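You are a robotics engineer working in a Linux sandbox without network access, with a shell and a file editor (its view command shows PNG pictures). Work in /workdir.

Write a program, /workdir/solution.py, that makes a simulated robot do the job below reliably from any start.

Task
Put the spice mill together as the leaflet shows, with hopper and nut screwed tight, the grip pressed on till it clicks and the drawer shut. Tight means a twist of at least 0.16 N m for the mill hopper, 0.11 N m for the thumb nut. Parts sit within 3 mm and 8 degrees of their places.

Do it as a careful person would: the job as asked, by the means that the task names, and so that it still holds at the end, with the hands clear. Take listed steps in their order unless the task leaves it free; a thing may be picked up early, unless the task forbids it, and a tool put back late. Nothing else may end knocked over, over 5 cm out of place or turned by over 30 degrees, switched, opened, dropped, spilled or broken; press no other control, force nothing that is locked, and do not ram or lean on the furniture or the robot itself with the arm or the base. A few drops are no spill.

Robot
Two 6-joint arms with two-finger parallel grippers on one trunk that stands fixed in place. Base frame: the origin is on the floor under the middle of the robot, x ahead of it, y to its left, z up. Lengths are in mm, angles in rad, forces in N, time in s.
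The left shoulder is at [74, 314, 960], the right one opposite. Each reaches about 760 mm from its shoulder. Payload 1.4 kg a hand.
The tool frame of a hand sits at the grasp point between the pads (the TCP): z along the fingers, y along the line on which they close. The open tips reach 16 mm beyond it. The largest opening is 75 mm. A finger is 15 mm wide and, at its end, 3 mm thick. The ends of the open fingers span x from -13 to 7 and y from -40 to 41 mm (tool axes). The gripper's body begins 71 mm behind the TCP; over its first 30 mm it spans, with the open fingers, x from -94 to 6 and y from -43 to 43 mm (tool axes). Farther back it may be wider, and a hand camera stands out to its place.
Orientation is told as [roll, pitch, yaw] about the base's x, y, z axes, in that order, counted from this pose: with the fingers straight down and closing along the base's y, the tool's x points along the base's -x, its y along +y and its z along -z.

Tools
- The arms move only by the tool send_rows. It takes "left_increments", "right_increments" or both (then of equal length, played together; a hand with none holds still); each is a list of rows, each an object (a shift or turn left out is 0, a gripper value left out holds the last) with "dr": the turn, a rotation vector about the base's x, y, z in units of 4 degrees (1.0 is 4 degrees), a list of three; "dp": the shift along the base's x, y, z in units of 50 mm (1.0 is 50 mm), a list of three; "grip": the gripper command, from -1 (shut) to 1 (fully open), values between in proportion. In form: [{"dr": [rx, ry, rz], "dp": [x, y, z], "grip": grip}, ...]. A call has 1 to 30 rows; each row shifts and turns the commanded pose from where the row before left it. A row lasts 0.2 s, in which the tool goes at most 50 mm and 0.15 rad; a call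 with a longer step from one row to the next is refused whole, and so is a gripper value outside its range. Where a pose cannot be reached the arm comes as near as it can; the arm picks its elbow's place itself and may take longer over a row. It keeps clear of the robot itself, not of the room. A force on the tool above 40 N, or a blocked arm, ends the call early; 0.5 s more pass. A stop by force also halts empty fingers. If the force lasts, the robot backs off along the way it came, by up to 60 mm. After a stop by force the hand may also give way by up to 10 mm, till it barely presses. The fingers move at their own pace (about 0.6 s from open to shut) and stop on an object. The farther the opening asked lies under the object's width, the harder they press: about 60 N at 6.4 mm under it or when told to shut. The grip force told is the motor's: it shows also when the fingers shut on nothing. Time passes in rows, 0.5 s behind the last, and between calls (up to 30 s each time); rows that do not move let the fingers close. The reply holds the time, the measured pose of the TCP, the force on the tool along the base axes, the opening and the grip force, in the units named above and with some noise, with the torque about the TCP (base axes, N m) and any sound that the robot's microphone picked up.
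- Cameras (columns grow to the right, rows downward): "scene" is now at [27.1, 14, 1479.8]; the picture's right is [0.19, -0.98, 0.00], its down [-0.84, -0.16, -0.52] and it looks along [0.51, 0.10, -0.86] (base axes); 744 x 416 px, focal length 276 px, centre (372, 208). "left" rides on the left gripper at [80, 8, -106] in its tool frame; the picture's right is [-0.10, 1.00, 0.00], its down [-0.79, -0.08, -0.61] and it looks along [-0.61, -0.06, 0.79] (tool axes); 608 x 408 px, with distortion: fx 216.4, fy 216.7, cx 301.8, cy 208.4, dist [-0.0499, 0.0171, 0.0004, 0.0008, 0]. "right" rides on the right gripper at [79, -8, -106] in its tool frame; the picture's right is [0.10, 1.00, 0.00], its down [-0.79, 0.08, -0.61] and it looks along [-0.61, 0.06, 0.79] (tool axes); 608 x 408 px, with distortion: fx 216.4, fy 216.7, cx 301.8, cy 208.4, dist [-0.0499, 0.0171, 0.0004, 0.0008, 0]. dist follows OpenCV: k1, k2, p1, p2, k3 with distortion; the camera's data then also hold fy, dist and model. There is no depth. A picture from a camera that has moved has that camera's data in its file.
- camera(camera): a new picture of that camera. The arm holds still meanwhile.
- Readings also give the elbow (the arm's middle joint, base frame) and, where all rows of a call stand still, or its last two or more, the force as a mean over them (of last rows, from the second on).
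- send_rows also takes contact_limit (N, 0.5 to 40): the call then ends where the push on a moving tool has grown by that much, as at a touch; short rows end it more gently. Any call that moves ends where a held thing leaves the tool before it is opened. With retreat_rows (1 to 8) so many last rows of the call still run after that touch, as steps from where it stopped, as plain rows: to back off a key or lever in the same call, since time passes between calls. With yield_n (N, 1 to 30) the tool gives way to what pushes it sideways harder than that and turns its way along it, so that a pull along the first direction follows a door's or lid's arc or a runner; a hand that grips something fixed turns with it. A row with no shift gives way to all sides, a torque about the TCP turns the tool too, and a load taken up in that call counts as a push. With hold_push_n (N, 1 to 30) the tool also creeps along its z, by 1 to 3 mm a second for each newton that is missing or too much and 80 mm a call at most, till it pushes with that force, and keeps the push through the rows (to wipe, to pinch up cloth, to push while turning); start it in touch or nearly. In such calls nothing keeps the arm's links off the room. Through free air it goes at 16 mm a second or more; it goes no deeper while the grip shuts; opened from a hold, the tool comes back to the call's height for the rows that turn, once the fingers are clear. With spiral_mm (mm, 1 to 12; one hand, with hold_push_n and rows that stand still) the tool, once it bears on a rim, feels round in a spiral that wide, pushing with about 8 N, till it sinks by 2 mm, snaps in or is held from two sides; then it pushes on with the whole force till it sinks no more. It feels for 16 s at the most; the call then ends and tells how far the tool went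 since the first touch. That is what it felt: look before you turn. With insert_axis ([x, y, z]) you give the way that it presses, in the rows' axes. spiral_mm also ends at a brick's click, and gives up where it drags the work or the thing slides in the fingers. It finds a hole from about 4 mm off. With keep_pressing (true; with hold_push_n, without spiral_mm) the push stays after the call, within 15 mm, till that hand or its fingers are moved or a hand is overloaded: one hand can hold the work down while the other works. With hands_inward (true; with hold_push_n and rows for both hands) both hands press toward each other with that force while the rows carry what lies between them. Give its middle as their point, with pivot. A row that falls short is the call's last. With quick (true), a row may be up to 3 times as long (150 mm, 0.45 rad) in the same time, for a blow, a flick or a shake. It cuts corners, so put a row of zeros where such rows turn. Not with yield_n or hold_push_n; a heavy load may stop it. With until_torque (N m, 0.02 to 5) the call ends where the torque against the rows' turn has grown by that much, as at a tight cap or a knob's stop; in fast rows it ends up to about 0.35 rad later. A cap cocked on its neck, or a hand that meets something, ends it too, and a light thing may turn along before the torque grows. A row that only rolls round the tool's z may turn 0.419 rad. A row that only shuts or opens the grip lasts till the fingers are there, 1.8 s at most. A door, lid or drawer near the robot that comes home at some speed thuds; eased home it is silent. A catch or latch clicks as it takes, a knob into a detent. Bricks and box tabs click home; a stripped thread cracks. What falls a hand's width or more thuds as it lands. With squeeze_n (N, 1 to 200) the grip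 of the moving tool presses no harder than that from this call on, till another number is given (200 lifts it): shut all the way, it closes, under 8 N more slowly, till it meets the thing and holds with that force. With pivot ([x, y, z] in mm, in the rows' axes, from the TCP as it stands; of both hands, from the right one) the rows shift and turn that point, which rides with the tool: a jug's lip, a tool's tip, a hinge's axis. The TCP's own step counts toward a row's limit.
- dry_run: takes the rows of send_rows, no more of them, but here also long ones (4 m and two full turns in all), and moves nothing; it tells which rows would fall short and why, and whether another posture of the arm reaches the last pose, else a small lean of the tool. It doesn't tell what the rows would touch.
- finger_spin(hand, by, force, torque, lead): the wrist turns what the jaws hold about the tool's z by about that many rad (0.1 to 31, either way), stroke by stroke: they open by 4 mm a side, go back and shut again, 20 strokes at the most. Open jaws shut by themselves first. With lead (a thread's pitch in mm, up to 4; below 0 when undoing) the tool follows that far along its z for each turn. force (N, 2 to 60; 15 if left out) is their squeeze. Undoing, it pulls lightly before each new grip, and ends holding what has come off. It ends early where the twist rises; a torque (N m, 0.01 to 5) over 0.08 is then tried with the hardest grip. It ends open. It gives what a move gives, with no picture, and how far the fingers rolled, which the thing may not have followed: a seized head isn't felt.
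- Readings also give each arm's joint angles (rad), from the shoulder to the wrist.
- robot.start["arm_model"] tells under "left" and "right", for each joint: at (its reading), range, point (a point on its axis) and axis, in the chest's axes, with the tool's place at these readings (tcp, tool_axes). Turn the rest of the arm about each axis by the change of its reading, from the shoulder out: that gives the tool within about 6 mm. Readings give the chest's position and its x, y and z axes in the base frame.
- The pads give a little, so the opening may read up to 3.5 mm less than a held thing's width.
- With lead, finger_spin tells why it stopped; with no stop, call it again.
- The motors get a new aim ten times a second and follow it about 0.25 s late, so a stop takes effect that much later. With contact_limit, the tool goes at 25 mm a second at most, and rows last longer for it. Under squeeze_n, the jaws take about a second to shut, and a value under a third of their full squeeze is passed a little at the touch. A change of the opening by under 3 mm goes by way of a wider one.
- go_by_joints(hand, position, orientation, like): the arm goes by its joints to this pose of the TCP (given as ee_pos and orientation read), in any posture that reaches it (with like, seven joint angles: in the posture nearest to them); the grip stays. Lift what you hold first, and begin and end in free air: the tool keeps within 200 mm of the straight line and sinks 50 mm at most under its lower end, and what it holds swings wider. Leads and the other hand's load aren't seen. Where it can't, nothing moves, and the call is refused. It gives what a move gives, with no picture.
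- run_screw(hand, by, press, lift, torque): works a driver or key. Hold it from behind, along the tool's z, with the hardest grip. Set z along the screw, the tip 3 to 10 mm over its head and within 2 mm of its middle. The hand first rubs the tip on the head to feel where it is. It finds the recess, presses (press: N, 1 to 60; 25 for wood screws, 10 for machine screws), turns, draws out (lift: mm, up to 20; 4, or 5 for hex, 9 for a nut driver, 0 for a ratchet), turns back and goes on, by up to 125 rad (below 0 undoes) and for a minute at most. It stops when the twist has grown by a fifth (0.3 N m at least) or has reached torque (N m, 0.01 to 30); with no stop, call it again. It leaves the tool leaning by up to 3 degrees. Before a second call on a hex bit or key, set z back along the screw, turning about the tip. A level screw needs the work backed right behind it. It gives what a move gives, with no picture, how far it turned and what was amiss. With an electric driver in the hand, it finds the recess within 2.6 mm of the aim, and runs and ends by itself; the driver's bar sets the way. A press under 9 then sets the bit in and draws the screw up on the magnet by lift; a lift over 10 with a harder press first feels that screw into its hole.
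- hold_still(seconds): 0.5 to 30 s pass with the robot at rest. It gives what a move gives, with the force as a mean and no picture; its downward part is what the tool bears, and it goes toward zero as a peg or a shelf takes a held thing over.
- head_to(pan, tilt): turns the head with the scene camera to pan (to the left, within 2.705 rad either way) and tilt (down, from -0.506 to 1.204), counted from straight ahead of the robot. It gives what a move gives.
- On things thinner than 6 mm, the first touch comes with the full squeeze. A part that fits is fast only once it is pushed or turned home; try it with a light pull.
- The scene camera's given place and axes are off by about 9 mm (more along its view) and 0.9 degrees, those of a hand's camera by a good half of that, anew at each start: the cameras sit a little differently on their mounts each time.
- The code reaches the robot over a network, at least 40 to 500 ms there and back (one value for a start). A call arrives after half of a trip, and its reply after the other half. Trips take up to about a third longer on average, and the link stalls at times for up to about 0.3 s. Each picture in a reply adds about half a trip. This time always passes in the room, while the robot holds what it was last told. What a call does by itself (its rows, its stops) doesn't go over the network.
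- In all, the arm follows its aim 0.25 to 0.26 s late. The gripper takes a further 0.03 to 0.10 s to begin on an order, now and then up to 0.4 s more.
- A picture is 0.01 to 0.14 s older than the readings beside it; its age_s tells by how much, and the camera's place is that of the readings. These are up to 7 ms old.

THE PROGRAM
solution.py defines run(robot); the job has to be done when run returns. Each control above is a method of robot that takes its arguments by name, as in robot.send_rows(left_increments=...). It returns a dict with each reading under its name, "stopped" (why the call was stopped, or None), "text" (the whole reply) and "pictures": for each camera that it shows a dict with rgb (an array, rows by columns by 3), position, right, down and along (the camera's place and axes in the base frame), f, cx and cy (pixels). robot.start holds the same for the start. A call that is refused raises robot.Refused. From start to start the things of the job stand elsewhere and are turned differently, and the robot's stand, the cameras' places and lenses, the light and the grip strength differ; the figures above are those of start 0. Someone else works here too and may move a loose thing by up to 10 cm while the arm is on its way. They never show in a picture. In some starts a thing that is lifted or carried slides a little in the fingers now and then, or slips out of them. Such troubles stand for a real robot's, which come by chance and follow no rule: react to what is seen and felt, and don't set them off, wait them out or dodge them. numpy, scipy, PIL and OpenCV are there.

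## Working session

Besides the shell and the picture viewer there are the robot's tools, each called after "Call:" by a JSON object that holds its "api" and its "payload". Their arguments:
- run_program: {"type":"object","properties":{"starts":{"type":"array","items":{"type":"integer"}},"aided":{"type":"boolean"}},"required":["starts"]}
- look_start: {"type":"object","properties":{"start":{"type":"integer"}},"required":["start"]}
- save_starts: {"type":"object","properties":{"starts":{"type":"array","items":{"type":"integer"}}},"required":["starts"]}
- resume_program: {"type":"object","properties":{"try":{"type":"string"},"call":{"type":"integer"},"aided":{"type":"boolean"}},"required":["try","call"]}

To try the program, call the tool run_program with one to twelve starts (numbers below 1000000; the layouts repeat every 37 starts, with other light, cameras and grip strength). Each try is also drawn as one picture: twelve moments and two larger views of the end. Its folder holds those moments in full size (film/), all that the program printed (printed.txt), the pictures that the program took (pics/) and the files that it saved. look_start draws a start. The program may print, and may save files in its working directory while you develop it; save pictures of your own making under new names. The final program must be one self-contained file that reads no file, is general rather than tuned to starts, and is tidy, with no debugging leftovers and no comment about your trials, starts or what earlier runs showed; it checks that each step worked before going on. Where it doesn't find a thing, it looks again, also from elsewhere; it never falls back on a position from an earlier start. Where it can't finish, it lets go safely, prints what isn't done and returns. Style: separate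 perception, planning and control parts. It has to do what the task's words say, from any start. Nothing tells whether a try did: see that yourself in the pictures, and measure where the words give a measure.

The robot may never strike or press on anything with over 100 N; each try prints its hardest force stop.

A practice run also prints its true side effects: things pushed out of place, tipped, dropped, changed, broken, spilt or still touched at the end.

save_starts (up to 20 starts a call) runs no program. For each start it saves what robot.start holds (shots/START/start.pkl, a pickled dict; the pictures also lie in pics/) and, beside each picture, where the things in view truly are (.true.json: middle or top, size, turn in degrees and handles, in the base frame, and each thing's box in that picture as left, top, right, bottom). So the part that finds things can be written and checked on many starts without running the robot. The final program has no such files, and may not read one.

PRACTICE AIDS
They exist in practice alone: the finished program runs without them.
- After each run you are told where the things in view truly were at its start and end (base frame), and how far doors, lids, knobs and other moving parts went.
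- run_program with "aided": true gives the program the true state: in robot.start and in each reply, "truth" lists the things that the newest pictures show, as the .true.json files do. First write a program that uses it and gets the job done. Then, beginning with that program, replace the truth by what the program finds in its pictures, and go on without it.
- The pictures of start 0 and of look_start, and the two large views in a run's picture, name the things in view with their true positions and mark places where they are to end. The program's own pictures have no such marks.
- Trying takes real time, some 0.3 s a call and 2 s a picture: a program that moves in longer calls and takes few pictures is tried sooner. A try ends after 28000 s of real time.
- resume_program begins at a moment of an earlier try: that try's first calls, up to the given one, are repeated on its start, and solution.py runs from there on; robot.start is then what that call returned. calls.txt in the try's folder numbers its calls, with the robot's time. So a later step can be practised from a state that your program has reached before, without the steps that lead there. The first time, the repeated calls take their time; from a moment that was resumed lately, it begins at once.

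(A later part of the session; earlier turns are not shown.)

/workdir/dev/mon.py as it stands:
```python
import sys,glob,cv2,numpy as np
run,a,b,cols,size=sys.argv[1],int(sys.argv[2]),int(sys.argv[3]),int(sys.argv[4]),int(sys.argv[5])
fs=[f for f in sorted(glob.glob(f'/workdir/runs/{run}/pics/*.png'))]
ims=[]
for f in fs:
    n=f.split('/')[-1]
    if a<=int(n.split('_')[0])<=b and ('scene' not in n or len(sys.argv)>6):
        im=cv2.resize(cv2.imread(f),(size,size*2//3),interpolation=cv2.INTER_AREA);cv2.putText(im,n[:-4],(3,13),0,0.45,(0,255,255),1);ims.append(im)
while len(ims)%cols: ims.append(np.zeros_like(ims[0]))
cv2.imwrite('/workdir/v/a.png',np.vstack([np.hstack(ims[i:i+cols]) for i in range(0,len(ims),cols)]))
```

```bash
cd /workdir; ls runs/045_start1067 runs/045_start1067/pics | head -120; cat runs/045_start1067/printed.txt; wc -l runs/045_start1067/calls.txt; sed -n 760,917p src/p6_job.py
```

```text
runs/045_start1067:
calls.txt
film
film.png
pics
printed.txt
solution.py

runs/045_start1067/pics:
000_left.json
000_left.png
000_right.json
000_right.png
000_scene.json
000_scene.png
003_scene.json
003_scene.png
006_left.json
006_left.png
010_left.json
010_left.png
014_left.json
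014_left.png
018_left.json
018_left.png
022_left.json
022_left.png
027_right.json
027_right.png
030_right.json
030_right.png
034_right.json
034_right.png
038_right.json
038_right.png
042_right.json
042_right.png
046_left.json
046_left.png
049_left.json
049_left.png
054_right.json
054_right.png
056_right.json
056_right.png
059_scene.json
059_scene.png
060_scene.json
060_scene.png
064_right.json
064_right.png
073_right.json
073_right.png
081_scene.json
081_scene.png
084_right.json
084_right.png
087_right.json
087_right.png
092_left.json
092_left.png
100_left.json
100_left.png
102_left.json
102_left.png
115_left.json
115_left.png
129_scene.json
129_scene.png
132_left.json
132_left.png
142_left.json
142_left.png
148_left.json
148_left.png
154_left.json
154_left.png
161_left.json
161_left.png
164_scene.json
164_scene.png
168_left.json
168_left.png
179_left.json
179_left.png
186_left.json
186_left.png
191_scene.json
191_scene.png
194_left.json
194_left.png
204_left.json
204_left.png
258_scene.json
258_scene.png
261_left.json
261_left.png
272_left.json
272_left.png
279_left.json
279_left.png
283_scene.json
283_scene.png
286_left.json
286_left.png
296_left.json
296_left.png
304_left.json
304_left.png
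308_scene.json
308_scene.png
311_right.json
311_right.png
318_right.json
318_right.png
325_scene.json
325_scene.png
329_left.json
329_left.png
339_left.json
The spice mill is put together.
499 runs/045_start1067/calls.txt
        """Takes the held part over the mill and lets it down, feeling about where it meets an
        edge.  Gives the pose in which it has come to rest.  The nut sinks so little that it takes
        a picture to tell."""
        part = arm.part
        self.hover(arm, end)
        _, seat = self.line_up(arm, part.entry + 14)
        landing, top = part.thread.length if part.thread else 0, part.entry + 4
        for count, shift in enumerate(self.probes(arm)):
            self.descend(arm, shifted(seat, shift), top, landing)
            spy.log("  lower %s: %.1f F %s" % (SEARCH_PATTERN[count], self.height(arm, seat), arm.reading("ft_force")))  #dev
            if part is crank and 3 < self.height(arm, seat) < 18:
                self.find_square(arm, shifted(seat, shift))
            if part is nut or self.beside(arm, seat) or (self.height(arm, seat) > landing + 2.8 and count % 4 < 2):
                _, seat = self.sight_seat(arm)
                spy.log("  seen at %s" % (arm.held_pose - seat)[:3, 3].round(1))  #dev
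            if self.beside(arm, seat):
                spy.log("BESIDE")  #dev
                self.mover.rise(arm, max(6, part.entry + 14 - self.height(arm, seat)))
                _, seat = self.line_up(arm, part.entry + 14)
            elif self.height(arm, seat) < landing + part.leeway:
                return shifted(seat, self.height(arm, seat) * Z)
            top = min(self.height(arm, seat) + 4, part.entry + 4)
            arm.glide(shifted(arm.pose, 6 * Z))
        raise Setback(f"the {part.name} doesn't go down to its seat")

    def press_on(self, arm, end):
        """Feels for the crank's pin with the grip, lightly as the crank turns away at a push, and
        presses harder and harder until it clicks.  Gives the pose in which the grip is fast."""
        self.hover(arm, end)
        for shift in self.probes(arm):
            _, seat = self.line_up(arm, grip.entry + 12)
            seated = shifted(seat, shift) @ arm.grasp
            arm.settle(shifted(seated, (grip.entry + 4) * Z))
            arm.glide(shifted(seated, 9 * Z), pace=5)
            spy.log("  touch %s: %.1f F %s" % (shift.round(1), self.height(arm, seat), arm.reading("ft_force")))  #dev
            if self.height(arm, seat) < 14.5:
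                arm.glide(shifted(seated, -5 * Z), pace=5)
                spy.log("  down: %.1f F %s" % (self.height(arm, seat), arm.reading("ft_force")))  #dev
            for force in (6, 10, 14):
                if -3.5 < self.height(arm, seat) < 14.5 and not self.body.clicked:
                    arm.press(force)
                    spy.log("  press %d: %.1f F %s" % (force, self.height(arm, seat), arm.reading("ft_force")))  #dev
            arm.relax()
            if self.body.clicked or (abs(self.height(arm, seat)) < 4 and not self.comes_off(arm)):
                return shifted(seat, min(self.height(arm, seat), 2) * Z)
            arm.glide(shifted(arm.pose, (grip.entry + 12 - self.height(arm, seat)) * Z), pace=8)
        raise Setback("the grip doesn't click onto its pin")

    @staticmethod
    def height(arm, seat):
        return (arm.held_pose - seat)[2, 3]

    @staticmethod
    def beside(arm, seat):
        return norm((arm.held_pose - seat)[:2, 3]) > 9

    def descend(self, arm, seat, top, bottom):
        """Lets the held part straight down between two heights, or until something holds it up."""
        arm.settle(shifted(seat, top * Z) @ arm.grasp)
        for height in np.linspace(top, bottom, int((top - bottom) / 25) + 2)[1:]:
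            arm.glide(shifted(seat, (height - 6 * (height == bottom)) * Z) @ arm.grasp, pace=4)
            if self.height(arm, seat) > height + 4:
                break

    def find_square(self, arm, seat):
        """Turns the crank to and fro on the spindle's square until it drops, and back again."""
        seated, axis, angle = seat @ arm.grasp, seat[:3, 3], 0.0
        low, high = self.mover.space(arm).free_turn(shifted(seated, 8 * Z), axis, arm.gap, 0.1)
        for end in [end for end in np.clip([0.9, -0.9, 1.7, -1.7], low, high) if end] + [0.0]:
            dropped = self.height(arm, seat) < 8
            end = 0.0 if dropped else end
            angles = np.linspace(angle, end, int(abs(end - angle) / (0.14 if dropped else 0.06)) + 2)
            arm.glide(*revolved(shifted(seated, (-2 if dropped else 5) * Z), angles, axis))
            spy.log("  square %.2f: %.1f" % (end, self.height(arm, seat)))  #dev
            angle = end
            if self.height(arm, seat) > 22:
                return
            if end == 0:
                break
        arm.glide(shifted(seated, -6 * Z))

    def fasten(self, arm, rest):
        """Makes the held part fast where it rests on the mill and lets go of it.  What hasn't been felt
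        to be tight or heard to click is checked by sight."""
        world, part = self.world, arm.part
        if part.thread:
            self.screw(arm, rest)
        world.mounted[part] = world.seat(part)
        if part is grip:
            self.swing_crank(arm)
        arm.release()
        view = None if part.thread or part is grip else self.body.look(arm.name)
        self.mover.rise(arm, max(35, BOARD_TOP + 205 - arm.pose[2, 3]) if spindle in world.mounted else 40)
        if view:
            self.verify(view, part)

    def screw(self, arm, rest):
        """Screws the held part tight.  For the nut the other hand steadies the crank, and afterwards
        takes it back by as much as it has given way."""
        world, part, start = self.world, arm.part, rest @ arm.grasp
        world.screwed.setdefault(part, 0.0)
        helper = self.steady_crank(arm) if part is nut else None
        steadied = helper and helper.pose
        low, high = self.mover.space(arm).free_turn(start, rest[:3, 3], min(75, arm.width + 13))
        spy.log("strokes %.2f %.2f" % (low, high))  #dev
        if high - low < 0.4:
            raise Setback(f"there is no room to turn the {part.name}")
        tight = Screwing(arm, start, rest[:3, 3], max(low, -2.0), min(high, 2.0), world.screwed).run()
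        if not tight:
            if part is hopper and self.comes_off(arm):
                del world.screwed[part]
            raise Setback(f"the {part.name} doesn't get tight")
        if helper:
            arm.release()
            helper.glide(steadied, pace=6)
            helper.set_gap(36)
            helper.glide(helper.pose @ pose(-HOVER * Z))

    @staticmethod
    def comes_off(arm):
        """Whether a light pull lifts the held part.  Not for the nut: the spindle would come along."""
        before = arm.pose[2, 3]
        arm.glide(shifted(arm.pose, 14 * Z))
        arm.relax()
        return arm.pose[2, 3] > before + 6

    def steady_crank(self, arm):
        """Puts the other hand's fingers on both sides of the crank's end."""
        world, helper = self.world, self.body.other(arm)
        spaces = {arm.name: self.mover.space(arm), helper.name: self.mover.space(helper)}
        _, _, frame, _ = plan_steadying(spaces, world.case @ world.mounted[crank], arm.name)
        if frame is None:
            raise Setback("the crank can't be steadied")
        on_crank = inv(world.case @ world.mounted[crank]) @ frame
        helper.set_gap(44)
        self.mover.travel(helper, frame @ pose(-HOVER * Z))
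        case = self.observer.look_at_crank(helper)
        frame = case @ world.mounted[crank] @ on_crank
        helper.set_gap(36)
        helper.settle(frame @ pose(-22 * Z), 2.5)
        helper.settle(frame, 1.8)
        helper.set_gap(23)
        return helper

    def swing_crank(self, arm):
        """Takes the crank round by its grip toward the direction that the leaflet shows."""
        world = self.world
        for _ in range(3):
            start, axis = arm.pose, self.observer.look_at_crank(arm)[:3, 3]
            angle = np.clip(crank_way(world), *self.mover.space(arm, crank, grip).free_turn(start, axis, 44))
            if abs(angle) < 0.02:
                break
            arm.glide(*revolved(start, np.linspace(0, angle, int(abs(angle) / 0.1) + 2)[1:], axis))
            world.crank_turn += wrap(heading(arm.held_pose[:3, 3] - axis)
                                     - heading((start @ inv(arm.grasp))[:3, 3] - axis))
            world.mounted.update({part: world.seat(part) for part in (crank, grip)})
            spy.log("swung to %.1f" % np.degrees(world.crank_turn))  #dev
```

```bash
cd /workdir; grep -n "crank_turn" src/*.py; grep -n "def plan_swing" -A30 src/*.py; grep -n "def sight_crank" -A40 src/*.py;  grep -n "def look_at_crank" -A30 src/*.py
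```

```text
src/p4_planning.py:32:        self.crank_turn, self.leaflets = 0.0, LEAFLET_PLACES[[0, -2]]
src/p4_planning.py:55:        return spun(self.crank_turn) @ part.seat if part in (crank, grip) else part.seat
src/p4_planning.py:490:def plan_crank_turn(spaces, world):
src/p4_planning.py:495:        trial.crank_turn = turn
src/p4_planning.py:508:    ways = -world.crank_turn + 2 * np.pi * np.array([-1, 0, 1])
src/p6_job.py:396:        as_expected = abs(wrap(heading(seen[:3, 0]) - world.crank_turn)) < 0.1
src/p6_job.py:398:            world.mounted[crank], world.crank_turn = seen, heading(seen[:3, 0])
src/p6_job.py:512:            world.crank_turn = plan_crank_turn(spaces, world)
src/p6_job.py:913:            world.crank_turn += wrap(heading(arm.held_pose[:3, 3] - axis)
src/p6_job.py:916:            spy.log("swung to %.1f" % np.degrees(world.crank_turn))  #dev
src/p6_job.py:922:            name, grasp = plan_swing(mover.spaces(crank, grip), world) if abs(world.crank_turn) > 0.1 else (None, None)
src/p6_job.py:925:            spy.log("SWING %s p%.0f from %.0f" % (name, np.degrees(grasp.pitch), np.degrees(world.crank_turn)))  #dev
src/p6_job.py:930:            planned, case = world.crank_turn, self.observer.look_at_crank(arm)
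src/p6_job.py:931:            if abs(wrap(world.crank_turn - planned)) < 0.2:
src/p4_planning.py:513:def plan_swing(spaces, world):
src/p4_planning.py-514-    """The arm and the grasp on the mounted grip that take the crank farthest along its way."""
src/p4_planning.py-515-    angles = np.linspace(0, crank_way(world), 17)
src/p4_planning.py-516-    frames = world.case @ spun(angles) @ world.seat(grip)
src/p4_planning.py-517-    frames = variants(grip, np.concatenate([shifted(frames[:1], HOVER * Z), frames]))
src/p4_planning.py-518-    best = (0, None, None)
src/p4_planning.py-519-    for (arm, space), grasp in itertools.product(spaces.items(), grasps_of(grip, 9)):
src/p4_planning.py-520-        if 0.2 < grasp.pitch < 1.1:
src/p4_planning.py-521-            costs = np.maximum.accumulate(space.costs(frames @ grasp.frame, grasp.gap))[2:]
src/p4_planning.py-522-            gains = abs(angles[1:, None]) + 1.5 - costs - abs(grasp.pitch - EASY_PITCH)
src/p4_planning.py-523-            turned = replace(grasp, frame=spun(TURNS[gains.max(0).argmax()]) @ grasp.frame)
src/p4_planning.py-524-            best = max(best, (gains.max(), arm, turned), key=lambda option: option[0])
src/p4_planning.py-525-    return best[1:]
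src/p6_job.py:386:    def sight_crank(self, view, case):
src/p6_job.py-387-        """Finds which way the mounted crank points; tells whether it is clearly seen on its seat.
src/p6_job.py-388-        Once the grip hides its pin, a faint sighting will do where it is close to what was expected."""
src/p6_job.py-389-        world = self.world
src/p6_job.py-390-        seats = case @ spun(np.radians(np.arange(-60, 61, 3))) @ world.seat(crank) @ world.droop(crank)
src/p6_job.py-391-        fit = best_of(view, CRANK, seats, lambda seat: spread(0.7, (0.01, 0.025, 0.03), seat[:3, :3],
src/p6_job.py-392-                                                              seat[:3, :3] @ CRANK.middle),
src/p6_job.py-393-                      world.things(crank, grip, case=case))
src/p6_job.py-394-        spy.crank(world, case, fit)  #dev
src/p6_job.py-395-        seen = inv(case) @ fit.frame
src/p6_job.py-396-        as_expected = abs(wrap(heading(seen[:3, 0]) - world.crank_turn)) < 0.1
src/p6_job.py-397-        if fit.support > 0.5 or (grip in world.mounted and as_expected and fit.score > 0.2):
src/p6_job.py-398-            world.mounted[crank], world.crank_turn = seen, heading(seen[:3, 0])
src/p6_job.py-399-        return fit.support > 0.5
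src/p6_job.py-400-
src/p6_job.py-401-    def look_at_crank(self, arm):
src/p6_job.py-402-        """Finds the crank's direction with this hand's camera; gives the case's pose as seen."""
src/p6_job.py-403-        view = self.body.look(arm.name)
src/p6_job.py-404-        case = self.sight_mill(view)
src/p6_job.py-405-        self.sight_crank(view, case)
src/p6_job.py-406-        if grip in self.world.mounted:
src/p6_job.py-407-            self.world.mounted[grip] = self.world.seat(grip)
src/p6_job.py-408-        return case
src/p6_job.py-409-
src/p6_job.py-410-
src/p6_job.py-411-class Assembler:
src/p6_job.py-412-    """Does the steps of the leaflet one by one, and checks each."""
src/p6_job.py-413-
src/p6_job.py-414-    def __init__(self, robot):
src/p6_job.py-415-        self.body, self.world = Body(robot), World()
src/p6_job.py-416-        self.mover = Mover(self.body, self.world)
src/p6_job.py-417-        self.observer = Observer(self.body, self.world, self.mover)
src/p6_job.py-418-        self.done = []
src/p6_job.py-419-        spy.job = self  #dev
src/p6_job.py-420-
src/p6_job.py-421-    def assemble(self):
src/p6_job.py-422-        for arm in self.body.arms.values():
src/p6_job.py-423-            arm.set_gap(75)
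src/p6_job.py-424-        self.persist(self.observer.survey)
src/p6_job.py-425-        spy.scenario(self)  #dev
src/p6_job.py-426-        for part in PARTS:
src/p6_job.py:401:    def look_at_crank(self, arm):
src/p6_job.py-402-        """Finds the crank's direction with this hand's camera; gives the case's pose as seen."""
src/p6_job.py-403-        view = self.body.look(arm.name)
src/p6_job.py-404-        case = self.sight_mill(view)
src/p6_job.py-405-        self.sight_crank(view, case)
src/p6_job.py-406-        if grip in self.world.mounted:
src/p6_job.py-407-            self.world.mounted[grip] = self.world.seat(grip)
src/p6_job.py-408-        return case
src/p6_job.py-409-
src/p6_job.py-410-
src/p6_job.py-411-class Assembler:
src/p6_job.py-412-    """Does the steps of the leaflet one by one, and checks each."""
src/p6_job.py-413-
src/p6_job.py-414-    def __init__(self, robot):
src/p6_job.py-415-        self.body, self.world = Body(robot), World()
src/p6_job.py-416-        self.mover = Mover(self.body, self.world)
src/p6_job.py-417-        self.observer = Observer(self.body, self.world, self.mover)
src/p6_job.py-418-        self.done = []
src/p6_job.py-419-        spy.job = self  #dev
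src/p6_job.py-420-
src/p6_job.py-421-    def assemble(self):
src/p6_job.py-422-        for arm in self.body.arms.values():
src/p6_job.py-423-            arm.set_gap(75)
src/p6_job.py-424-        self.persist(self.observer.survey)
src/p6_job.py-425-        spy.scenario(self)  #dev
src/p6_job.py-426-        for part in PARTS:
src/p6_job.py-427-            self.body.clicked = False
src/p6_job.py-428-            self.persist(self.install, part)
src/p6_job.py-429-            self.done.append(part)
src/p6_job.py-430-        self.persist(self.point_crank)
src/p6_job.py-431-        self.persist(self.inspect)
```

```bash
cd /workdir; ls runs/045_start1067/pics | grep png | tail -22; tail -90 runs/045_start1067/calls.txt | cut -c1-170
```

```text
318_right.png
325_scene.png
329_left.png
339_left.png
352_left.png
357_scene.png
360_right.png
370_right.png
375_right.png
378_scene.png
382_left.png
391_left.png
396_left.png
403_left.png
406_right.png
516_scene.png
520_left.png
530_left.png
536_left.png
538_left.png
540_left.png
547_right.png
410 909.5 s send_rows
411 915.0 s send_rows
412 916.2 s send_rows
413 925.3 s send_rows
414 926.8 s send_rows
415 932.3 s send_rows
416 933.4 s send_rows
417 941.4 s send_rows
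418 942.9 s send_rows
419 948.5 s send_rows
420 949.6 s send_rows
421 959.1 s send_rows
422 960.6 s send_rows
423 966.2 s send_rows
424 967.3 s send_rows
425 975.6 s send_rows
426 977.3 s send_rows
427 982.8 s send_rows
428 983.9 s send_rows
429 993.0 s send_rows
430 994.3 s send_rows
431 999.8 s send_rows
432 1001.0 s send_rows
433 1008.8 s send_rows
434 1010.1 s send_rows
435 1011.6 s send_rows
436 1017.2 s send_rows
437 1018.3 s send_rows
438 1026.5 s send_rows
439 1027.4 s send_rows
440 1028.4 s send_rows
441 1029.3 s send_rows
442 1030.2 s send_rows
443 1031.2 s send_rows
444 1032.0 s send_rows
445 1033.0 s send_rows
446 1034.0 s send_rows
447 1035.0 s send_rows
448 1035.9 s send_rows
449 1036.8 s send_rows
450 1037.7 s send_rows
451 1038.5 s send_rows
452 1039.5 s send_rows
453 1040.4 s send_rows
454 1041.2 s send_rows
455 1042.2 s send_rows
456 1043.7 s send_rows
457 1045.0 s send_rows
458 1046.3 s send_rows
459 1047.4 s send_rows
460 1048.9 s send_rows
461 1050.2 s send_rows
462 1051.3 s send_rows
463 1055.1 s send_rows
464 1059.8 s send_rows
465 1060.0 s camera
466 1061.9 s send_rows
467 1066.2 s send_rows
468 1069.1 s send_rows
469 1069.3 s camera
470 1071.2 s send_rows
471 1072.3 s send_rows
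472 1074.4 s send_rows
473 1075.3 s send_rows
474 1076.9 s send_rows
475 1078.4 s send_rows
476 1081.0 s send_rows
477 1082.1 s send_rows
478 1083.0 s send_rows
479 1083.2 s camera
480 1085.3 s send_rows
481 1086.8 s send_rows
482 1088.3 s send_rows
483 1089.8 s send_rows
484 1090.9 s send_rows
485 1091.1 s camera
486 1093.8 s send_rows
487 1094.0 s camera
488 1096.6 s send_rows
489 1096.8 s camera
490 1100.0 s send_rows
491 1101.0 s send_rows
492 1105.5 s send_rows
493 1106.7 s send_rows
494 1112.4 s send_rows
495 1113.9 s send_rows
496 1114.1 s camera
497 1116.2 s send_rows
498 1118.7 s send_rows
499 1123.4 s send_rows
```

View /workdir/runs/045_start1067/film.png

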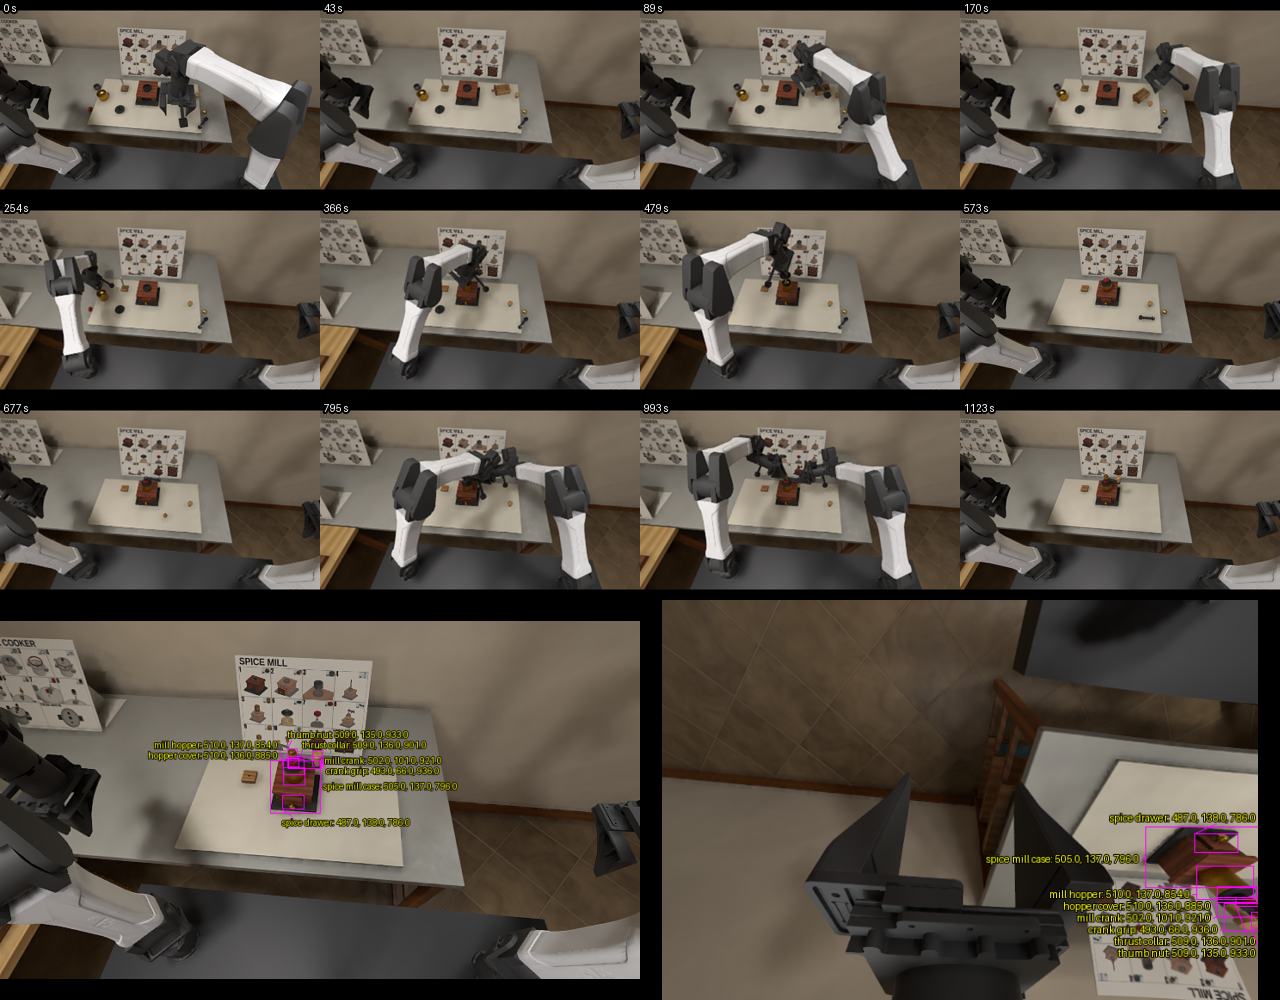

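```bash
cd /workdir/dev; python3 mon.py 045_start1067 516 560 3 600; cat rp.py | head -80
```

```text
"""offline replay of view_NNN.pkl"""
from lib import *
import lib,pickle,glob,os,time
from sv import tile
from data import draw,label,NAMES
np.set_printoptions(precision=2,suppress=True,linewidth=170)
BY={p.name:p for p in PARTS}
def rundir(run): return glob.glob(f'/workdir/runs/{run}*')[0] if '_' not in run else f'/workdir/runs/{run}'
def get(run,i):
    d=pickle.load(open(f'{rundir(run)}/view_{i:03d}.pkl','rb'))
    v=View(d['pic']);v.frame=d['frame'];v.balls=d['balls']
    if d['cam']!='scene': v.own_hand=[(hand_shape(round(d['gap'])),inv(d['arms'][d['cam']]['mount']))]
    W=World();W.board,W.case,W.crank_turn=d['board'],d['case'],d['turn']
    W.loose={BY[n]:Fit(f[0],floor=f[1],play=f[2]) for n,f in d['loose'].items()};W.mounted={BY[n]:f for n,f in d['mounted'].items()}
    if 'leaflets' in d: W.leaflets=d['leaflets']
    v.balance(W.board,d['white'])
    return v,W,d
def held(d):
    return [(BY[a['part']].shape,a['pose']@inv(a['grasp'])) for a in d['arms'].values() if a['part']]
if __name__=='__main__':
    import sys
    # rp.py out cols size mode run:idx,...   mode: full | mill | raw
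    out,cols,size,mode=sys.argv[1],int(sys.argv[2]),int(sys.argv[3]),sys.argv[4];ims=[]
    for a in sys.argv[5:]:
        run,idx=a.split(':')
        for t in idx.split(','):
            for i in range(int(t.split('-')[0]),int(t.split('-')[-1])+1):
                v,W,d=get(run,i)
                th=[t for t in W.things() if t[0] is not LEAFLET]+held(d)
                if mode=='raw': im=draw(v,[],size,False)
                elif mode=='full': im=draw(v,th,size,False)
                elif mode=='mill': im=draw(v,[(CASE,W.case)]+[(p.shape,W.case@f) for p,f in W.mounted.items()]+held(d),size)
                elif mode=='held': im=draw(v,held(d),size,pad=25)
                else: im=draw(v,[(BY[mode].shape,W.loose[BY[mode]].frame)],size,pad=30)
                ims.append(label(im,f'{run} {i} {d["cam"]}'))
    tile(ims,cols,out)
```

View /workdir/v/a.png

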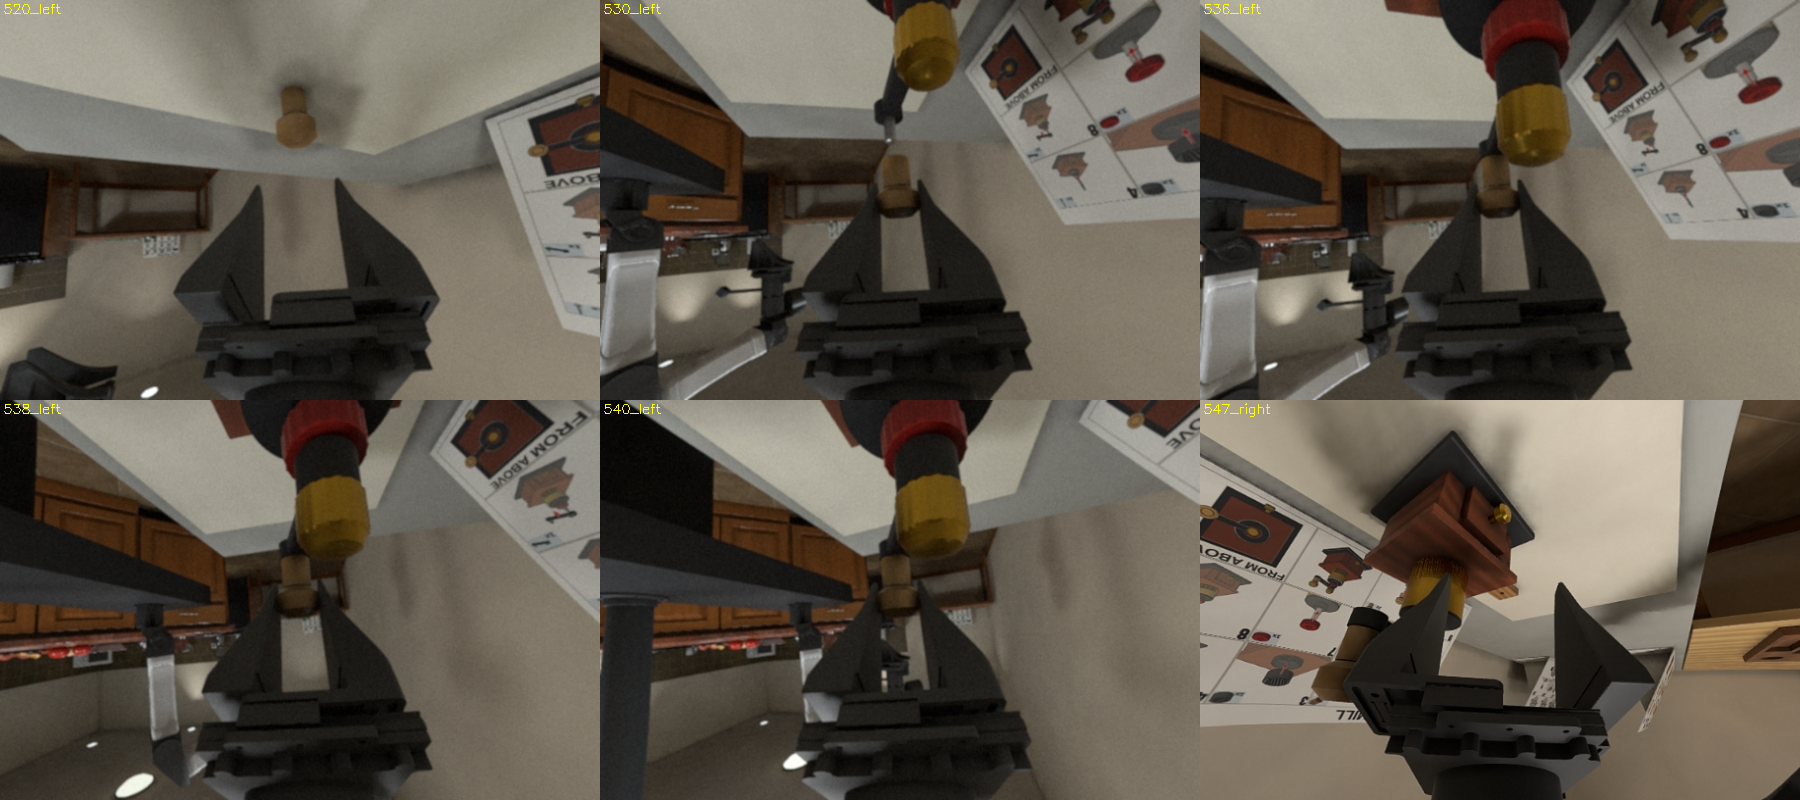

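```bash
cd /workdir; sed -n 150,410p src/p6_job.py
```

```text
            taken += [(name, view) for view in views]
            self.mover.travel(arm, PARKED[name], HIGH_CLUTTER)
        calibration.solve(2)
        for name, view in taken:
            view.frame = calibration.camera(name, view.given)
            fit = refine([(view, BOARD, [(CASE, calibration.places["case"])])],
                         calibration.places["board"], spread(2, 0.004), (3, 2, 1.3, 0.9))
            calibration.add(name, "board", Sighting(view, BOARD, fit))
        misfits = calibration.solve(2)
        world.board, world.case = calibration.places["board"], calibration.places["case"]
        spy.calibrated(body, world, misfits)  #dev

    def mind_the_time(self):
        if self.body.readings["time"] > TIME_LIMIT:
            raise Impasse("it takes too long")

    def look_at(self, point, reach, bearing, arms=None):
        """A picture of a point by the hand that is best placed for it; none if neither can."""
        self.mind_the_time()
        arms = arms or list(self.body.arms.values())
        options = [(*lookout(self.mover.space(arm, clutter=LOW_CLUTTER, parked=True), point, reach, bearing), arm)
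                   for arm in arms]
        _, frame, arm = min(options, key=lambda option: option[0] + norm(option[2].pose[:3, 3] - point) / 600)
        if frame is None:
            return []
        self.mover.park(self.body.other(arm))
        if arm.part is None:
            self.mover.set_gap(arm, 75)
        return [self.body.look(arm.name)] if self.mover.reach(arm, frame, LOW_CLUTTER) else []

    def find_in(self, views, part):
        """Looks for a part in pictures; places where a close look did not show it count for less."""
        world = self.world

        def ways(point):
            trust = 0.85 ** sum(norm((point - place)[:2]) < 45 for place in self.missed_at[part])
            return [(*way, odds * trust) for *way, odds in ways_to_lie(part, world.board, point)]

        fit = locate(views, part.shape, ways, (world.board, *TABLE), world.things(part))
        spy.found(world, part, fit, "find")  #dev
        if fit.score > part.clear:
            world.loose[part] = replace(fit, odds=max(fit.odds, 0.9))
        return fit.score > part.clear

    def search(self, part):
        """Looks for a part around where it was last, and then all over the table from several sides."""
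        world, near, views = self.world, self.last_seen.get(part), []
        by_mill = near is not None and norm((near - world.case[:3, 3])[:2]) < 130
        if by_mill and self.find_on_mill(part):
            return
        spots = [(apply(world.board, [x, y, 0]), bearing) for bearing in (0.6, -0.6)
                 for x, y in ((0, 280), (0, -280), (-90, 0), (130, 180), (130, -180))]
        if near is not None:
            near, bearing = np.r_[near[:2], BOARD_TOP], CHANCE.uniform(-0.3, 0.3)
            spots = [(near, bearing + 0.45)] + sorted(spots, key=lambda spot: norm(spot[0] - near))
            views = self.look_at(near, 230, bearing - 0.45)
        for count, (point, bearing) in enumerate(spots):
            views = views[-1:] + self.look_at(point, 230, bearing)
            if self.find_in(views, part) or (count == (0 if by_mill else 5) and self.find_on_case(part)):
                return

    def lose(self, part):
        self.last_seen[part] = apply(self.world.loose.pop(part).frame, part.shape.middle)

    def look_on_mill(self, part):
        """A fresh look for a part on its way into the mill; the fit is in the case's frame."""
        world = self.world
        for view in self.look_at(apply(world.case @ world.seat(part), part.shape.middle), 210, 0):
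            return self.sight_mounted(view, self.sight_mill(view), part)
        return Fit(world.seat(part))

    def find_on_mill(self, part):
        """Looks whether a lost part has stayed on its way into the mill, or dropped into place."""
        world, fit = self.world, self.look_on_mill(part)
        off = (fit.frame - world.seat(part))[:3, 3]
        spy.log("on mill? %s %.2f %s" % (part.name, fit.score, off.round(1)))  #dev
        turned = world.screwed.pop(part, 0.0)
        if fit.score < part.clear - 0.13:
            return False
        if part is drawer:
            world.mounted[part] = shifted(drawer.seat, off[1] * Y)
        elif norm(off) < 2.5 and not part.thread and part is not grip:
            world.mounted[part] = world.seat(part)
        else:
            world.loose[part] = Fit(world.case @ fit.frame, play=0.05)
            if part.thread and (turned > 2 * np.pi or norm(off) < part.thread.length + 3.5):
                world.screwed[part] = turned
        return True

    def find_on_case(self, part):
        """Looks whether a lost part has fallen onto the top of the case."""
        world = self.world
        top = shifted(world.case, CASE_TOP.high[2] * Z)
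        ways = [(rotation, top[2, 3], play, odds)
                for rotation, _, play, odds in ways_to_lie(part, world.board, world.board[:3, 3])]
        views = [view for bearing in (0.7, -0.7) for view in self.look_at(top[:3, 3], 230, bearing)]
        fit = locate(views, part.shape, lambda point: ways, (top, CASE_TOP.low[:2], CASE_TOP.high[:2]),
                     world.things(part))
        spy.found(world, part, fit, "on case?")  #dev
        if fit.score > part.clear + 0.05:
            world.loose[part] = fit
        return part in world.loose

    def check_table(self):
        """Makes sure with the head camera that the things are where they were last seen, and
        searches for those that are not."""
        world = self.world
        self.mind_the_time()
        self.mover.park()
        view = self.body.look("scene")
        self.follow_board(view)
        shape, members = world.mill()
        mill = track(view, shape, world.case, spread((3, 3, 1), (0.005, 0.005, 0.03)), world.things(*members), 2)
        moved = step_between(world.case, mill.frame, world.case[:3, 3])
        spy.log("mill in scene %.2f %s %.1f" % (mill.score, moved[:3].round(1), np.degrees(moved[5])), 2)  #dev
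        if mill.score < FOUND or norm(moved[:2]) > 5 or abs(moved[5]) > 0.035:
            self.refind_case(view)
        for part, fit in list(world.loose.items()):
            others = world.things(part)
            if part is spindle or fit.floor is None or visibility(view, part.shape, fit.frame, others) < 0.8:
                continue
            spy.log("  still %s %.2f" % (part.name, overlap(view, part.shape, fit.frame, others, 3)), 3)  #dev
            if overlap(view, part.shape, fit.frame, others, 3) < 0.15:
                spy.log("GONE " + part.name)  #dev
                self.lose(part)
        for part in PARTS:
            if not world.knows(part):
                self.search(part)

    def follow_board(self, view):
        """If the board has slid, so has all that stands on it."""
        world = self.world
        fit = refine([(view, BOARD, world.things())], world.board, spread((10, 10, 0.01), (1e-4, 1e-4, 0.02)),
                     (5, 4, 3, 2, 1.3, 0.9))
        moved = step_between(world.board, fit.frame, world.board[:3, 3])
        spy.log("board in scene %.2f %s %.1f" % (fit.support, moved[:3].round(1), np.degrees(moved[5])), 2)  #dev
        if fit.support > 0.4 and norm(moved[:2]) + 200 * abs(moved[5]) > 4:
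            spy.log("BOARD MOVED")  #dev
            motion = levelled(fit.frame) @ inv(world.board)
            world.board, world.case = motion @ world.board, motion @ world.case
            for loose in world.loose.values():
                if loose.floor != TABLE_TOP:
                    loose.frame = motion @ loose.frame

    def refind_case(self, scene):
        world = self.world
        shape, members = world.mill()
        fit = self.find_case(scene)
        spy.log("REFIND CASE %.2f" % fit.score)  #dev
        if fit.score > FOUND:
            world.case = levelled(fit.frame)
        for bearing in (0, 0.6):
            for view in self.look_at(apply(world.case, CASE.middle), 260, bearing):
                fit = track(view, shape, world.case, spread((5, 5, 1), (0.004, 0.004, 0.04)), world.things(*members))
                if fit.score > FOUND:
                    world.case = levelled(fit.frame)
                    return
        raise Impasse("the mill's case is not to be found")

    def sight_lying(self, arm, part):
        """A close look at a loose part; tells whether it still lies as it was thought to."""
        world, view = self.world, self.body.look(arm.name)
        known, others = world.loose[part], world.things(part)
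        if part in world.screwed:
            known.frame = self.sight_mill(view) @ world.on_thread(part)
            return True
        fit = sharpened(view, part.shape, rest_on_floor(view, part.shape, known, others), others)
        spy.found(world, part, fit, "close")  #dev
        if fit.floor is not None and (part is not spindle or fit.score < part.clear):
            middle = apply(inv(world.board) @ known.frame, part.shape.middle)[:2]
            reach = 12 if fit.score > part.clear else 50
            rival = locate([view], part.shape, lambda point: ways_to_lie(part, world.board, point),
                           (world.board, middle - reach, middle + reach), others, 2)
            rival = rival if rival.frame is None else sharpened(view, part.shape, rival, others)
            if rival.score > 1.06 * fit.score:
                fit = rival
                spy.found(world, part, fit, "RIVAL")  #dev
        before = fit  #dev
        fit = right_way_up(view, part, fit, others)
        if before is not fit: spy.log("FLIPPED %.2f > %.2f" % (before.support, fit.support))  #dev
        if fit.score < part.clear - (0.15 if fit.support > 0.7 else 0.05):
            self.missed_at[part].append(apply(known.frame, part.shape.middle))
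            self.lose(part)
            return False
        world.loose[part] = fit
        return True

    def sight_held(self, arm, view):
        """Finds how the part sits in the fingers, which it may have slid in."""
        part, expected, others = arm.part, arm.held_pose, self.world.things()
        closing = arm.pose[:3, 1]
        ahead = unit(np.cross(closing, Z))
        axes = np.array([ahead, closing, np.cross(ahead, closing)]).T
        pads = apply(arm.pose, 8 * Z)
        lever = apply(expected, part.shape.middle) - pads
        fit = rated(refine([(view, part.shape, others)], expected,
                           spread((2.5, 0.5, 3), (0.012, 0.03, 0.012), axes, lever)), view, part.shape, others)
        slid = track(view, part.shape, expected, spread((3, 0.5, 6), (0.02, 0.2, 0.03), axes, lever), others)
        spy.held(self.world, arm, expected, fit, slid)  #dev
        if slid.score > max(1.05 * fit.score, 0.48) and norm(step_between(expected, slid.frame, pads)[:3]) < 20:
            fit = slid
        if fit.score > 0.35:
            arm.grasp = inv(right_way_up(view, part, fit, others).frame) @ arm.pose

    def sight_mill(self, view):
        """The case's pose as the arm that took this picture has it from there."""
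        world = self.world
        shape, members = world.mill()
        others = world.things(*members) + [(arm.part.shape, arm.held_pose)
                                           for arm in self.body.arms.values() if arm.part]
        fit = refine([(view, shape, others)], world.case, spread(2.0, (0.003, 0.003, 0.015)),
                     (4, 3, 2, 1.3, 0.9, 0.8))
        spy.mill(world, None, fit)  #dev
        if fit.support < 0.5 and visibility(view, CASE, world.case, others) < 0.15:
            return world.case
        if fit.support < 0.5:
            wide = track(view, shape, world.case, spread((8, 8, 2), (0.003, 0.003, 0.08)), others, 5)
            spy.mill(world, None, wide)  #dev
            if wide.support > fit.support + 0.1:
                fit, world.case = wide, levelled(wide.frame)
        if fit.support < 0.35:
            raise Setback("the mill is not where it was")
        return fit.frame

    def sight_mounted(self, view, case, part):
        """Finds a part anywhere on its way into its seat; the fit is in the case's frame."""
        others, way = self.world.things(part, case=case), -Y if part is drawer else Z
        seats = case @ shifted(self.world.seat(part) @ self.world.droop(part),
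                               np.arange(0, part.entry + 1, 6)[:, None] * way)
        seats = sorted(seats[1:], key=lambda seat: -overlap(view, part.shape, seat, others, 2))[:2] + [seats[0]]
        prior = spread(1.5 + 2 * abs(way), 0.04, case[:3, :3])
        fit = max((rated(refine([(view, part.shape, others)], seat, prior, (4, 3, 2, 1.3, 0.9, 0.8)),
                         view, part.shape, others) for seat in seats), key=lambda fit: fit.score)
        fit.frame = inv(case) @ fit.frame
        return fit

    def sight_crank(self, view, case):
        """Finds which way the mounted crank points; tells whether it is clearly seen on its seat.
        Once the grip hides its pin, a faint sighting will do where it is close to what was expected."""
        world = self.world
        seats = case @ spun(np.radians(np.arange(-60, 61, 3))) @ world.seat(crank) @ world.droop(crank)
        fit = best_of(view, CRANK, seats, lambda seat: spread(0.7, (0.01, 0.025, 0.03), seat[:3, :3],
                                                              seat[:3, :3] @ CRANK.middle),
                      world.things(crank, grip, case=case))
        spy.crank(world, case, fit)  #dev
        seen = inv(case) @ fit.frame
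        as_expected = abs(wrap(heading(seen[:3, 0]) - world.crank_turn)) < 0.1
        if fit.support > 0.5 or (grip in world.mounted and as_expected and fit.score > 0.2):
            world.mounted[crank], world.crank_turn = seen, heading(seen[:3, 0])
        return fit.support > 0.5

    def look_at_crank(self, arm):
        """Finds the crank's direction with this hand's camera; gives the case's pose as seen."""
        view = self.body.look(arm.name)
        case = self.sight_mill(view)
        self.sight_crank(view, case)
        if grip in self.world.mounted:
            self.world.mounted[grip] = self.world.seat(grip)
        return case
```

```bash
cd /workdir; sed -n 410,470p src/p6_job.py; grep -n "def plan_view" -A48 src/p4_planning.py; grep -n "def scenario" -A45 dev/spy.py; grep -n "def crank" -A14 dev/spy.py; grep -n "def end" -A25 dev/spy.py; sed -n 486,512p src/p4_planning.py
```

```text
class Assembler:
    """Does the steps of the leaflet one by one, and checks each."""

    def __init__(self, robot):
        self.body, self.world = Body(robot), World()
        self.mover = Mover(self.body, self.world)
        self.observer = Observer(self.body, self.world, self.mover)
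        self.done = []
        spy.job = self  #dev

    def assemble(self):
        for arm in self.body.arms.values():
            arm.set_gap(75)
        self.persist(self.observer.survey)
        spy.scenario(self)  #dev
        for part in PARTS:
            self.body.clicked = False
            self.persist(self.install, part)
            self.done.append(part)
        self.persist(self.point_crank)
        self.persist(self.inspect)

    def persist(self, step, *parts):
        """Repeats a step until it has worked, and sorts things out after each setback."""
        for setbacks in range(8):
            self.mover.whim = 1.5 * (setbacks > 1)
            try:
                if setbacks:
                    self.free_hands()
                return step(*parts)
            except Setback as setback:
                print(f"Trying again: {setback}.")
                spy.setback(setback)  #dev
        raise Impasse("too many setbacks")

    def free_hands(self):
        """Puts down what the hands hold, or lets go of it where it is fast, and lifts them off."""
        world = self.world
        for part in world.screwed.keys() - world.mounted.keys():
            world.loose.pop(part, None)
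            self.observer.last_seen[part] = world.case[:3, 3]
        if self.body.clicked and nut in self.done:
            world.mounted[grip] = world.seat(grip)
        for arm in sorted(self.body.arms.values(), key=lambda arm: arm.part is None):
            if arm.part in world.screwed or arm.part in world.mounted:
                arm.release()
            if arm.part:
                self.mover.rise(arm, self.lift_for(arm.part, arm.held_pose))
                self.put_away(arm)
            elif arm.pose[2, 3] < BOARD_TOP + 215:
                arm.set_gap(min(75, arm.gap + 16))
                self.mover.rise(arm, 60)

    def install(self, part):
        """Brings a part to its seat, by as many moves as that takes."""
        world = self.world
        for _ in range(10):
            if part in world.mounted:
                return self.shut_drawer() if part is drawer else None
            self.observer.check_table()
118:def scenario(j):
119-    global victim2,tumbled,LIMIT,SETBACKS
120-    if not SCENARIO: return
121-    W=j.world;LIMIT=760;SETBACKS=12
122-    if np.linalg.norm(W.loose[G['collar']].frame[:2,3]-[508,424])<15 and np.linalg.norm(W.case[:2,3]-[474,31])<15: log('ORDINARY');return
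123-    rng=np.random.default_rng()
124-    for k,name in enumerate(rng.permutation(['crank','crank','grip','nut','ring','collar','spindle','hopper','cover','drawer'])):
125-        part=G[name];victim2=part.name;tumbled=name!='spindle' and (k%3==2 or name=='drawer')
126-        if now>LIMIT-110: break
127-        log('TEST %s %s'%(name,'as it is' if tumbled else 'tumbled'))
128-        def drop():
129-            j.observer.check_table()
130-            if tumbled or part not in W.loose: return
131-            m=j.first_move([part],np.zeros(3))
132-            if not m: return
133-            arm=j.body.arms[m.arm]
134-            if j.take(arm,m):
135-                j.mover.rise(arm,j.lift_for(part,m.start));tumble(j,arm);j.put_down(arm,m.end)
136-        j.persist(drop)
137-        if part not in W.loose: log('LOST');continue
138-        try: j.sweep(part)
139-        except G['Setback'] as e: log('SWEEP SETBACK %s'%e);j.free_hands()
140-        j.observer.check_table()
141-        log('AFTER %s true %s'%(name,true_at(part)))
142-    raise G['Impasse']('scenario over')
65:def crank(W,case,f):
66-    F=G['inv'](case)@f.frame;T=truth.get('mill crank');C=truth.get('spice mill case')
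67-    log('crank seen %.2f (%.2f) turn %.1f pin %s'%(f.score,f.support,np.degrees(G['heading'](F[:3,0])),G['apply'](F,[70,0,0]).round(1))+(' |true %.0f'%G['wrap'](T['yaw']-C['yaw'],360) if T and C else '')+(' '+lean() if G['nut'] in W.mounted else ''))
68-def end(j): import resource;log('END '+lean()+' cpu %.0f rss %.0f'%(time.process_time(),resource.getrusage(resource.RUSAGE_SELF).ru_maxrss/1e3))
69-FAULTS=[None];injected=False;dice=None
70-def fault(j,arm,end):
71-    global injected,dice,victim
72-    if dice is None: dice=np.random.default_rng();victim=FAULTS[dice.integers(len(FAULTS))]
73-    if injected or arm.part.name!=victim: return
74-    injected=True;c=j.world.case[:3,3];T=end.copy()
75-    T[:2,3]=(c+G['unit']((arm.pose[:3,3]-c)*[1,1,0])*dice.uniform(25,60))[:2];T[2,3]=max(T[2,3]+arm.part.entry+30,752+225)
76-    j.carry(arm,T);arm.send([arm.grip_row(60)]);log('INJECTED DROP at %s'%(T[:3,3]-c).round())
77-    arm.part,arm.sag=None,arm.bare_sag
78-    raise G['Setback']('injected drop of the '+victim)
79-TUMBLES=['crank','crank','crank','crank','drawer','drawer','spindle','cover','hopper','grip','thumb nut','ring burr'];tumbled=False;victim2=0
68:def end(j): import resource;log('END '+lean()+' cpu %.0f rss %.0f'%(time.process_time(),resource.getrusage(resource.RUSAGE_SELF).ru_maxrss/1e3))
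69-FAULTS=[None];injected=False;dice=None
70-def fault(j,arm,end):
71-    global injected,dice,victim
72-    if dice is None: dice=np.random.default_rng();victim=FAULTS[dice.integers(len(FAULTS))]
73-    if injected or arm.part.name!=victim: return
74-    injected=True;c=j.world.case[:3,3];T=end.copy()
75-    T[:2,3]=(c+G['unit']((arm.pose[:3,3]-c)*[1,1,0])*dice.uniform(25,60))[:2];T[2,3]=max(T[2,3]+arm.part.entry+30,752+225)
76-    j.carry(arm,T);arm.send([arm.grip_row(60)]);log('INJECTED DROP at %s'%(T[:3,3]-c).round())
77-    arm.part,arm.sag=None,arm.bare_sag
78-    raise G['Setback']('injected drop of the '+victim)
79-TUMBLES=['crank','crank','crank','crank','drawer','drawer','spindle','cover','hopper','grip','thumb nut','ring burr'];tumbled=False;victim2=0
80-def tumble(j,arm):
81-    global tumbled,victim2
82-    if victim2==0: victim2=TUMBLES[np.random.default_rng().integers(len(TUMBLES))];log('VICTIM %s'%victim2)
83-    if tumbled or arm.part.name!=victim2: return
84-    tumbled=True;P=arm.held_pose;mid=G['apply'](P,arm.part.shape.middle);rng=np.random.default_rng()
85-    from scipy.spatial.transform import Rotation as R
86-    axes=[P[:3,0] if victim2=='crank' else P[:3,1] if victim2=='drawer' else arm.pose[:3,1]]
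87-    for ang in (1.35,1.1,0.9):
88-        for s in rng.permutation([-1,1]):
89-            for h in (45,70,100):
90-                M=G['pose'](np.r_[mid[:2],752+h],R.from_rotvec(axes[0]*ang*s).as_matrix())@G['pose'](-mid)
91-                F=M@arm.pose;q=arm.kin.inverse(F)
92-                if arm.kin.slack(q)<0.05: continue
93-                fl,fr=j.mover.space(arm).clearances(q[None],75)
                best = max(best, (room - cost - abs(turn), name, frame, beside), key=lambda option: option[0])
    return best


def plan_crank_turn(spaces, world):
    """The crank's direction: as on the leaflet, or the nearest in which the arms can work."""
    ratings = {}
    for turn in sorted(TURNS[::2], key=abs):
        trial = copy.copy(world)
        trial.crank_turn = turn
        frame = world.case @ trial.seat(crank)
        mount = min(mount_costs(space, trial, crank, grasps_of(crank, 9))[0].min() for space in spaces.values())
        beside = {arm: Space(space.kin, space.board, space.things + [(CRANK, frame)], space.other_arm)
                  for arm, space in spaces.items()}
        ratings[turn] = min(plan_steadying(beside, frame)[0] - 7, 4 - mount) if mount < np.inf else -np.inf
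        if ratings[turn] > 0:
            break
    return max(ratings, key=ratings.get)


def crank_way(world):
    """The angle that takes the crank to the leaflet's direction; from far off, by the robot's side."""
    ways = -world.crank_turn + 2 * np.pi * np.array([-1, 0, 1])
    halfway = world.case @ spun(-ways / 2) @ grip.seat
    return ways[(abs(ways) + halfway[:, 0, 3] / 100).argmin()]
```

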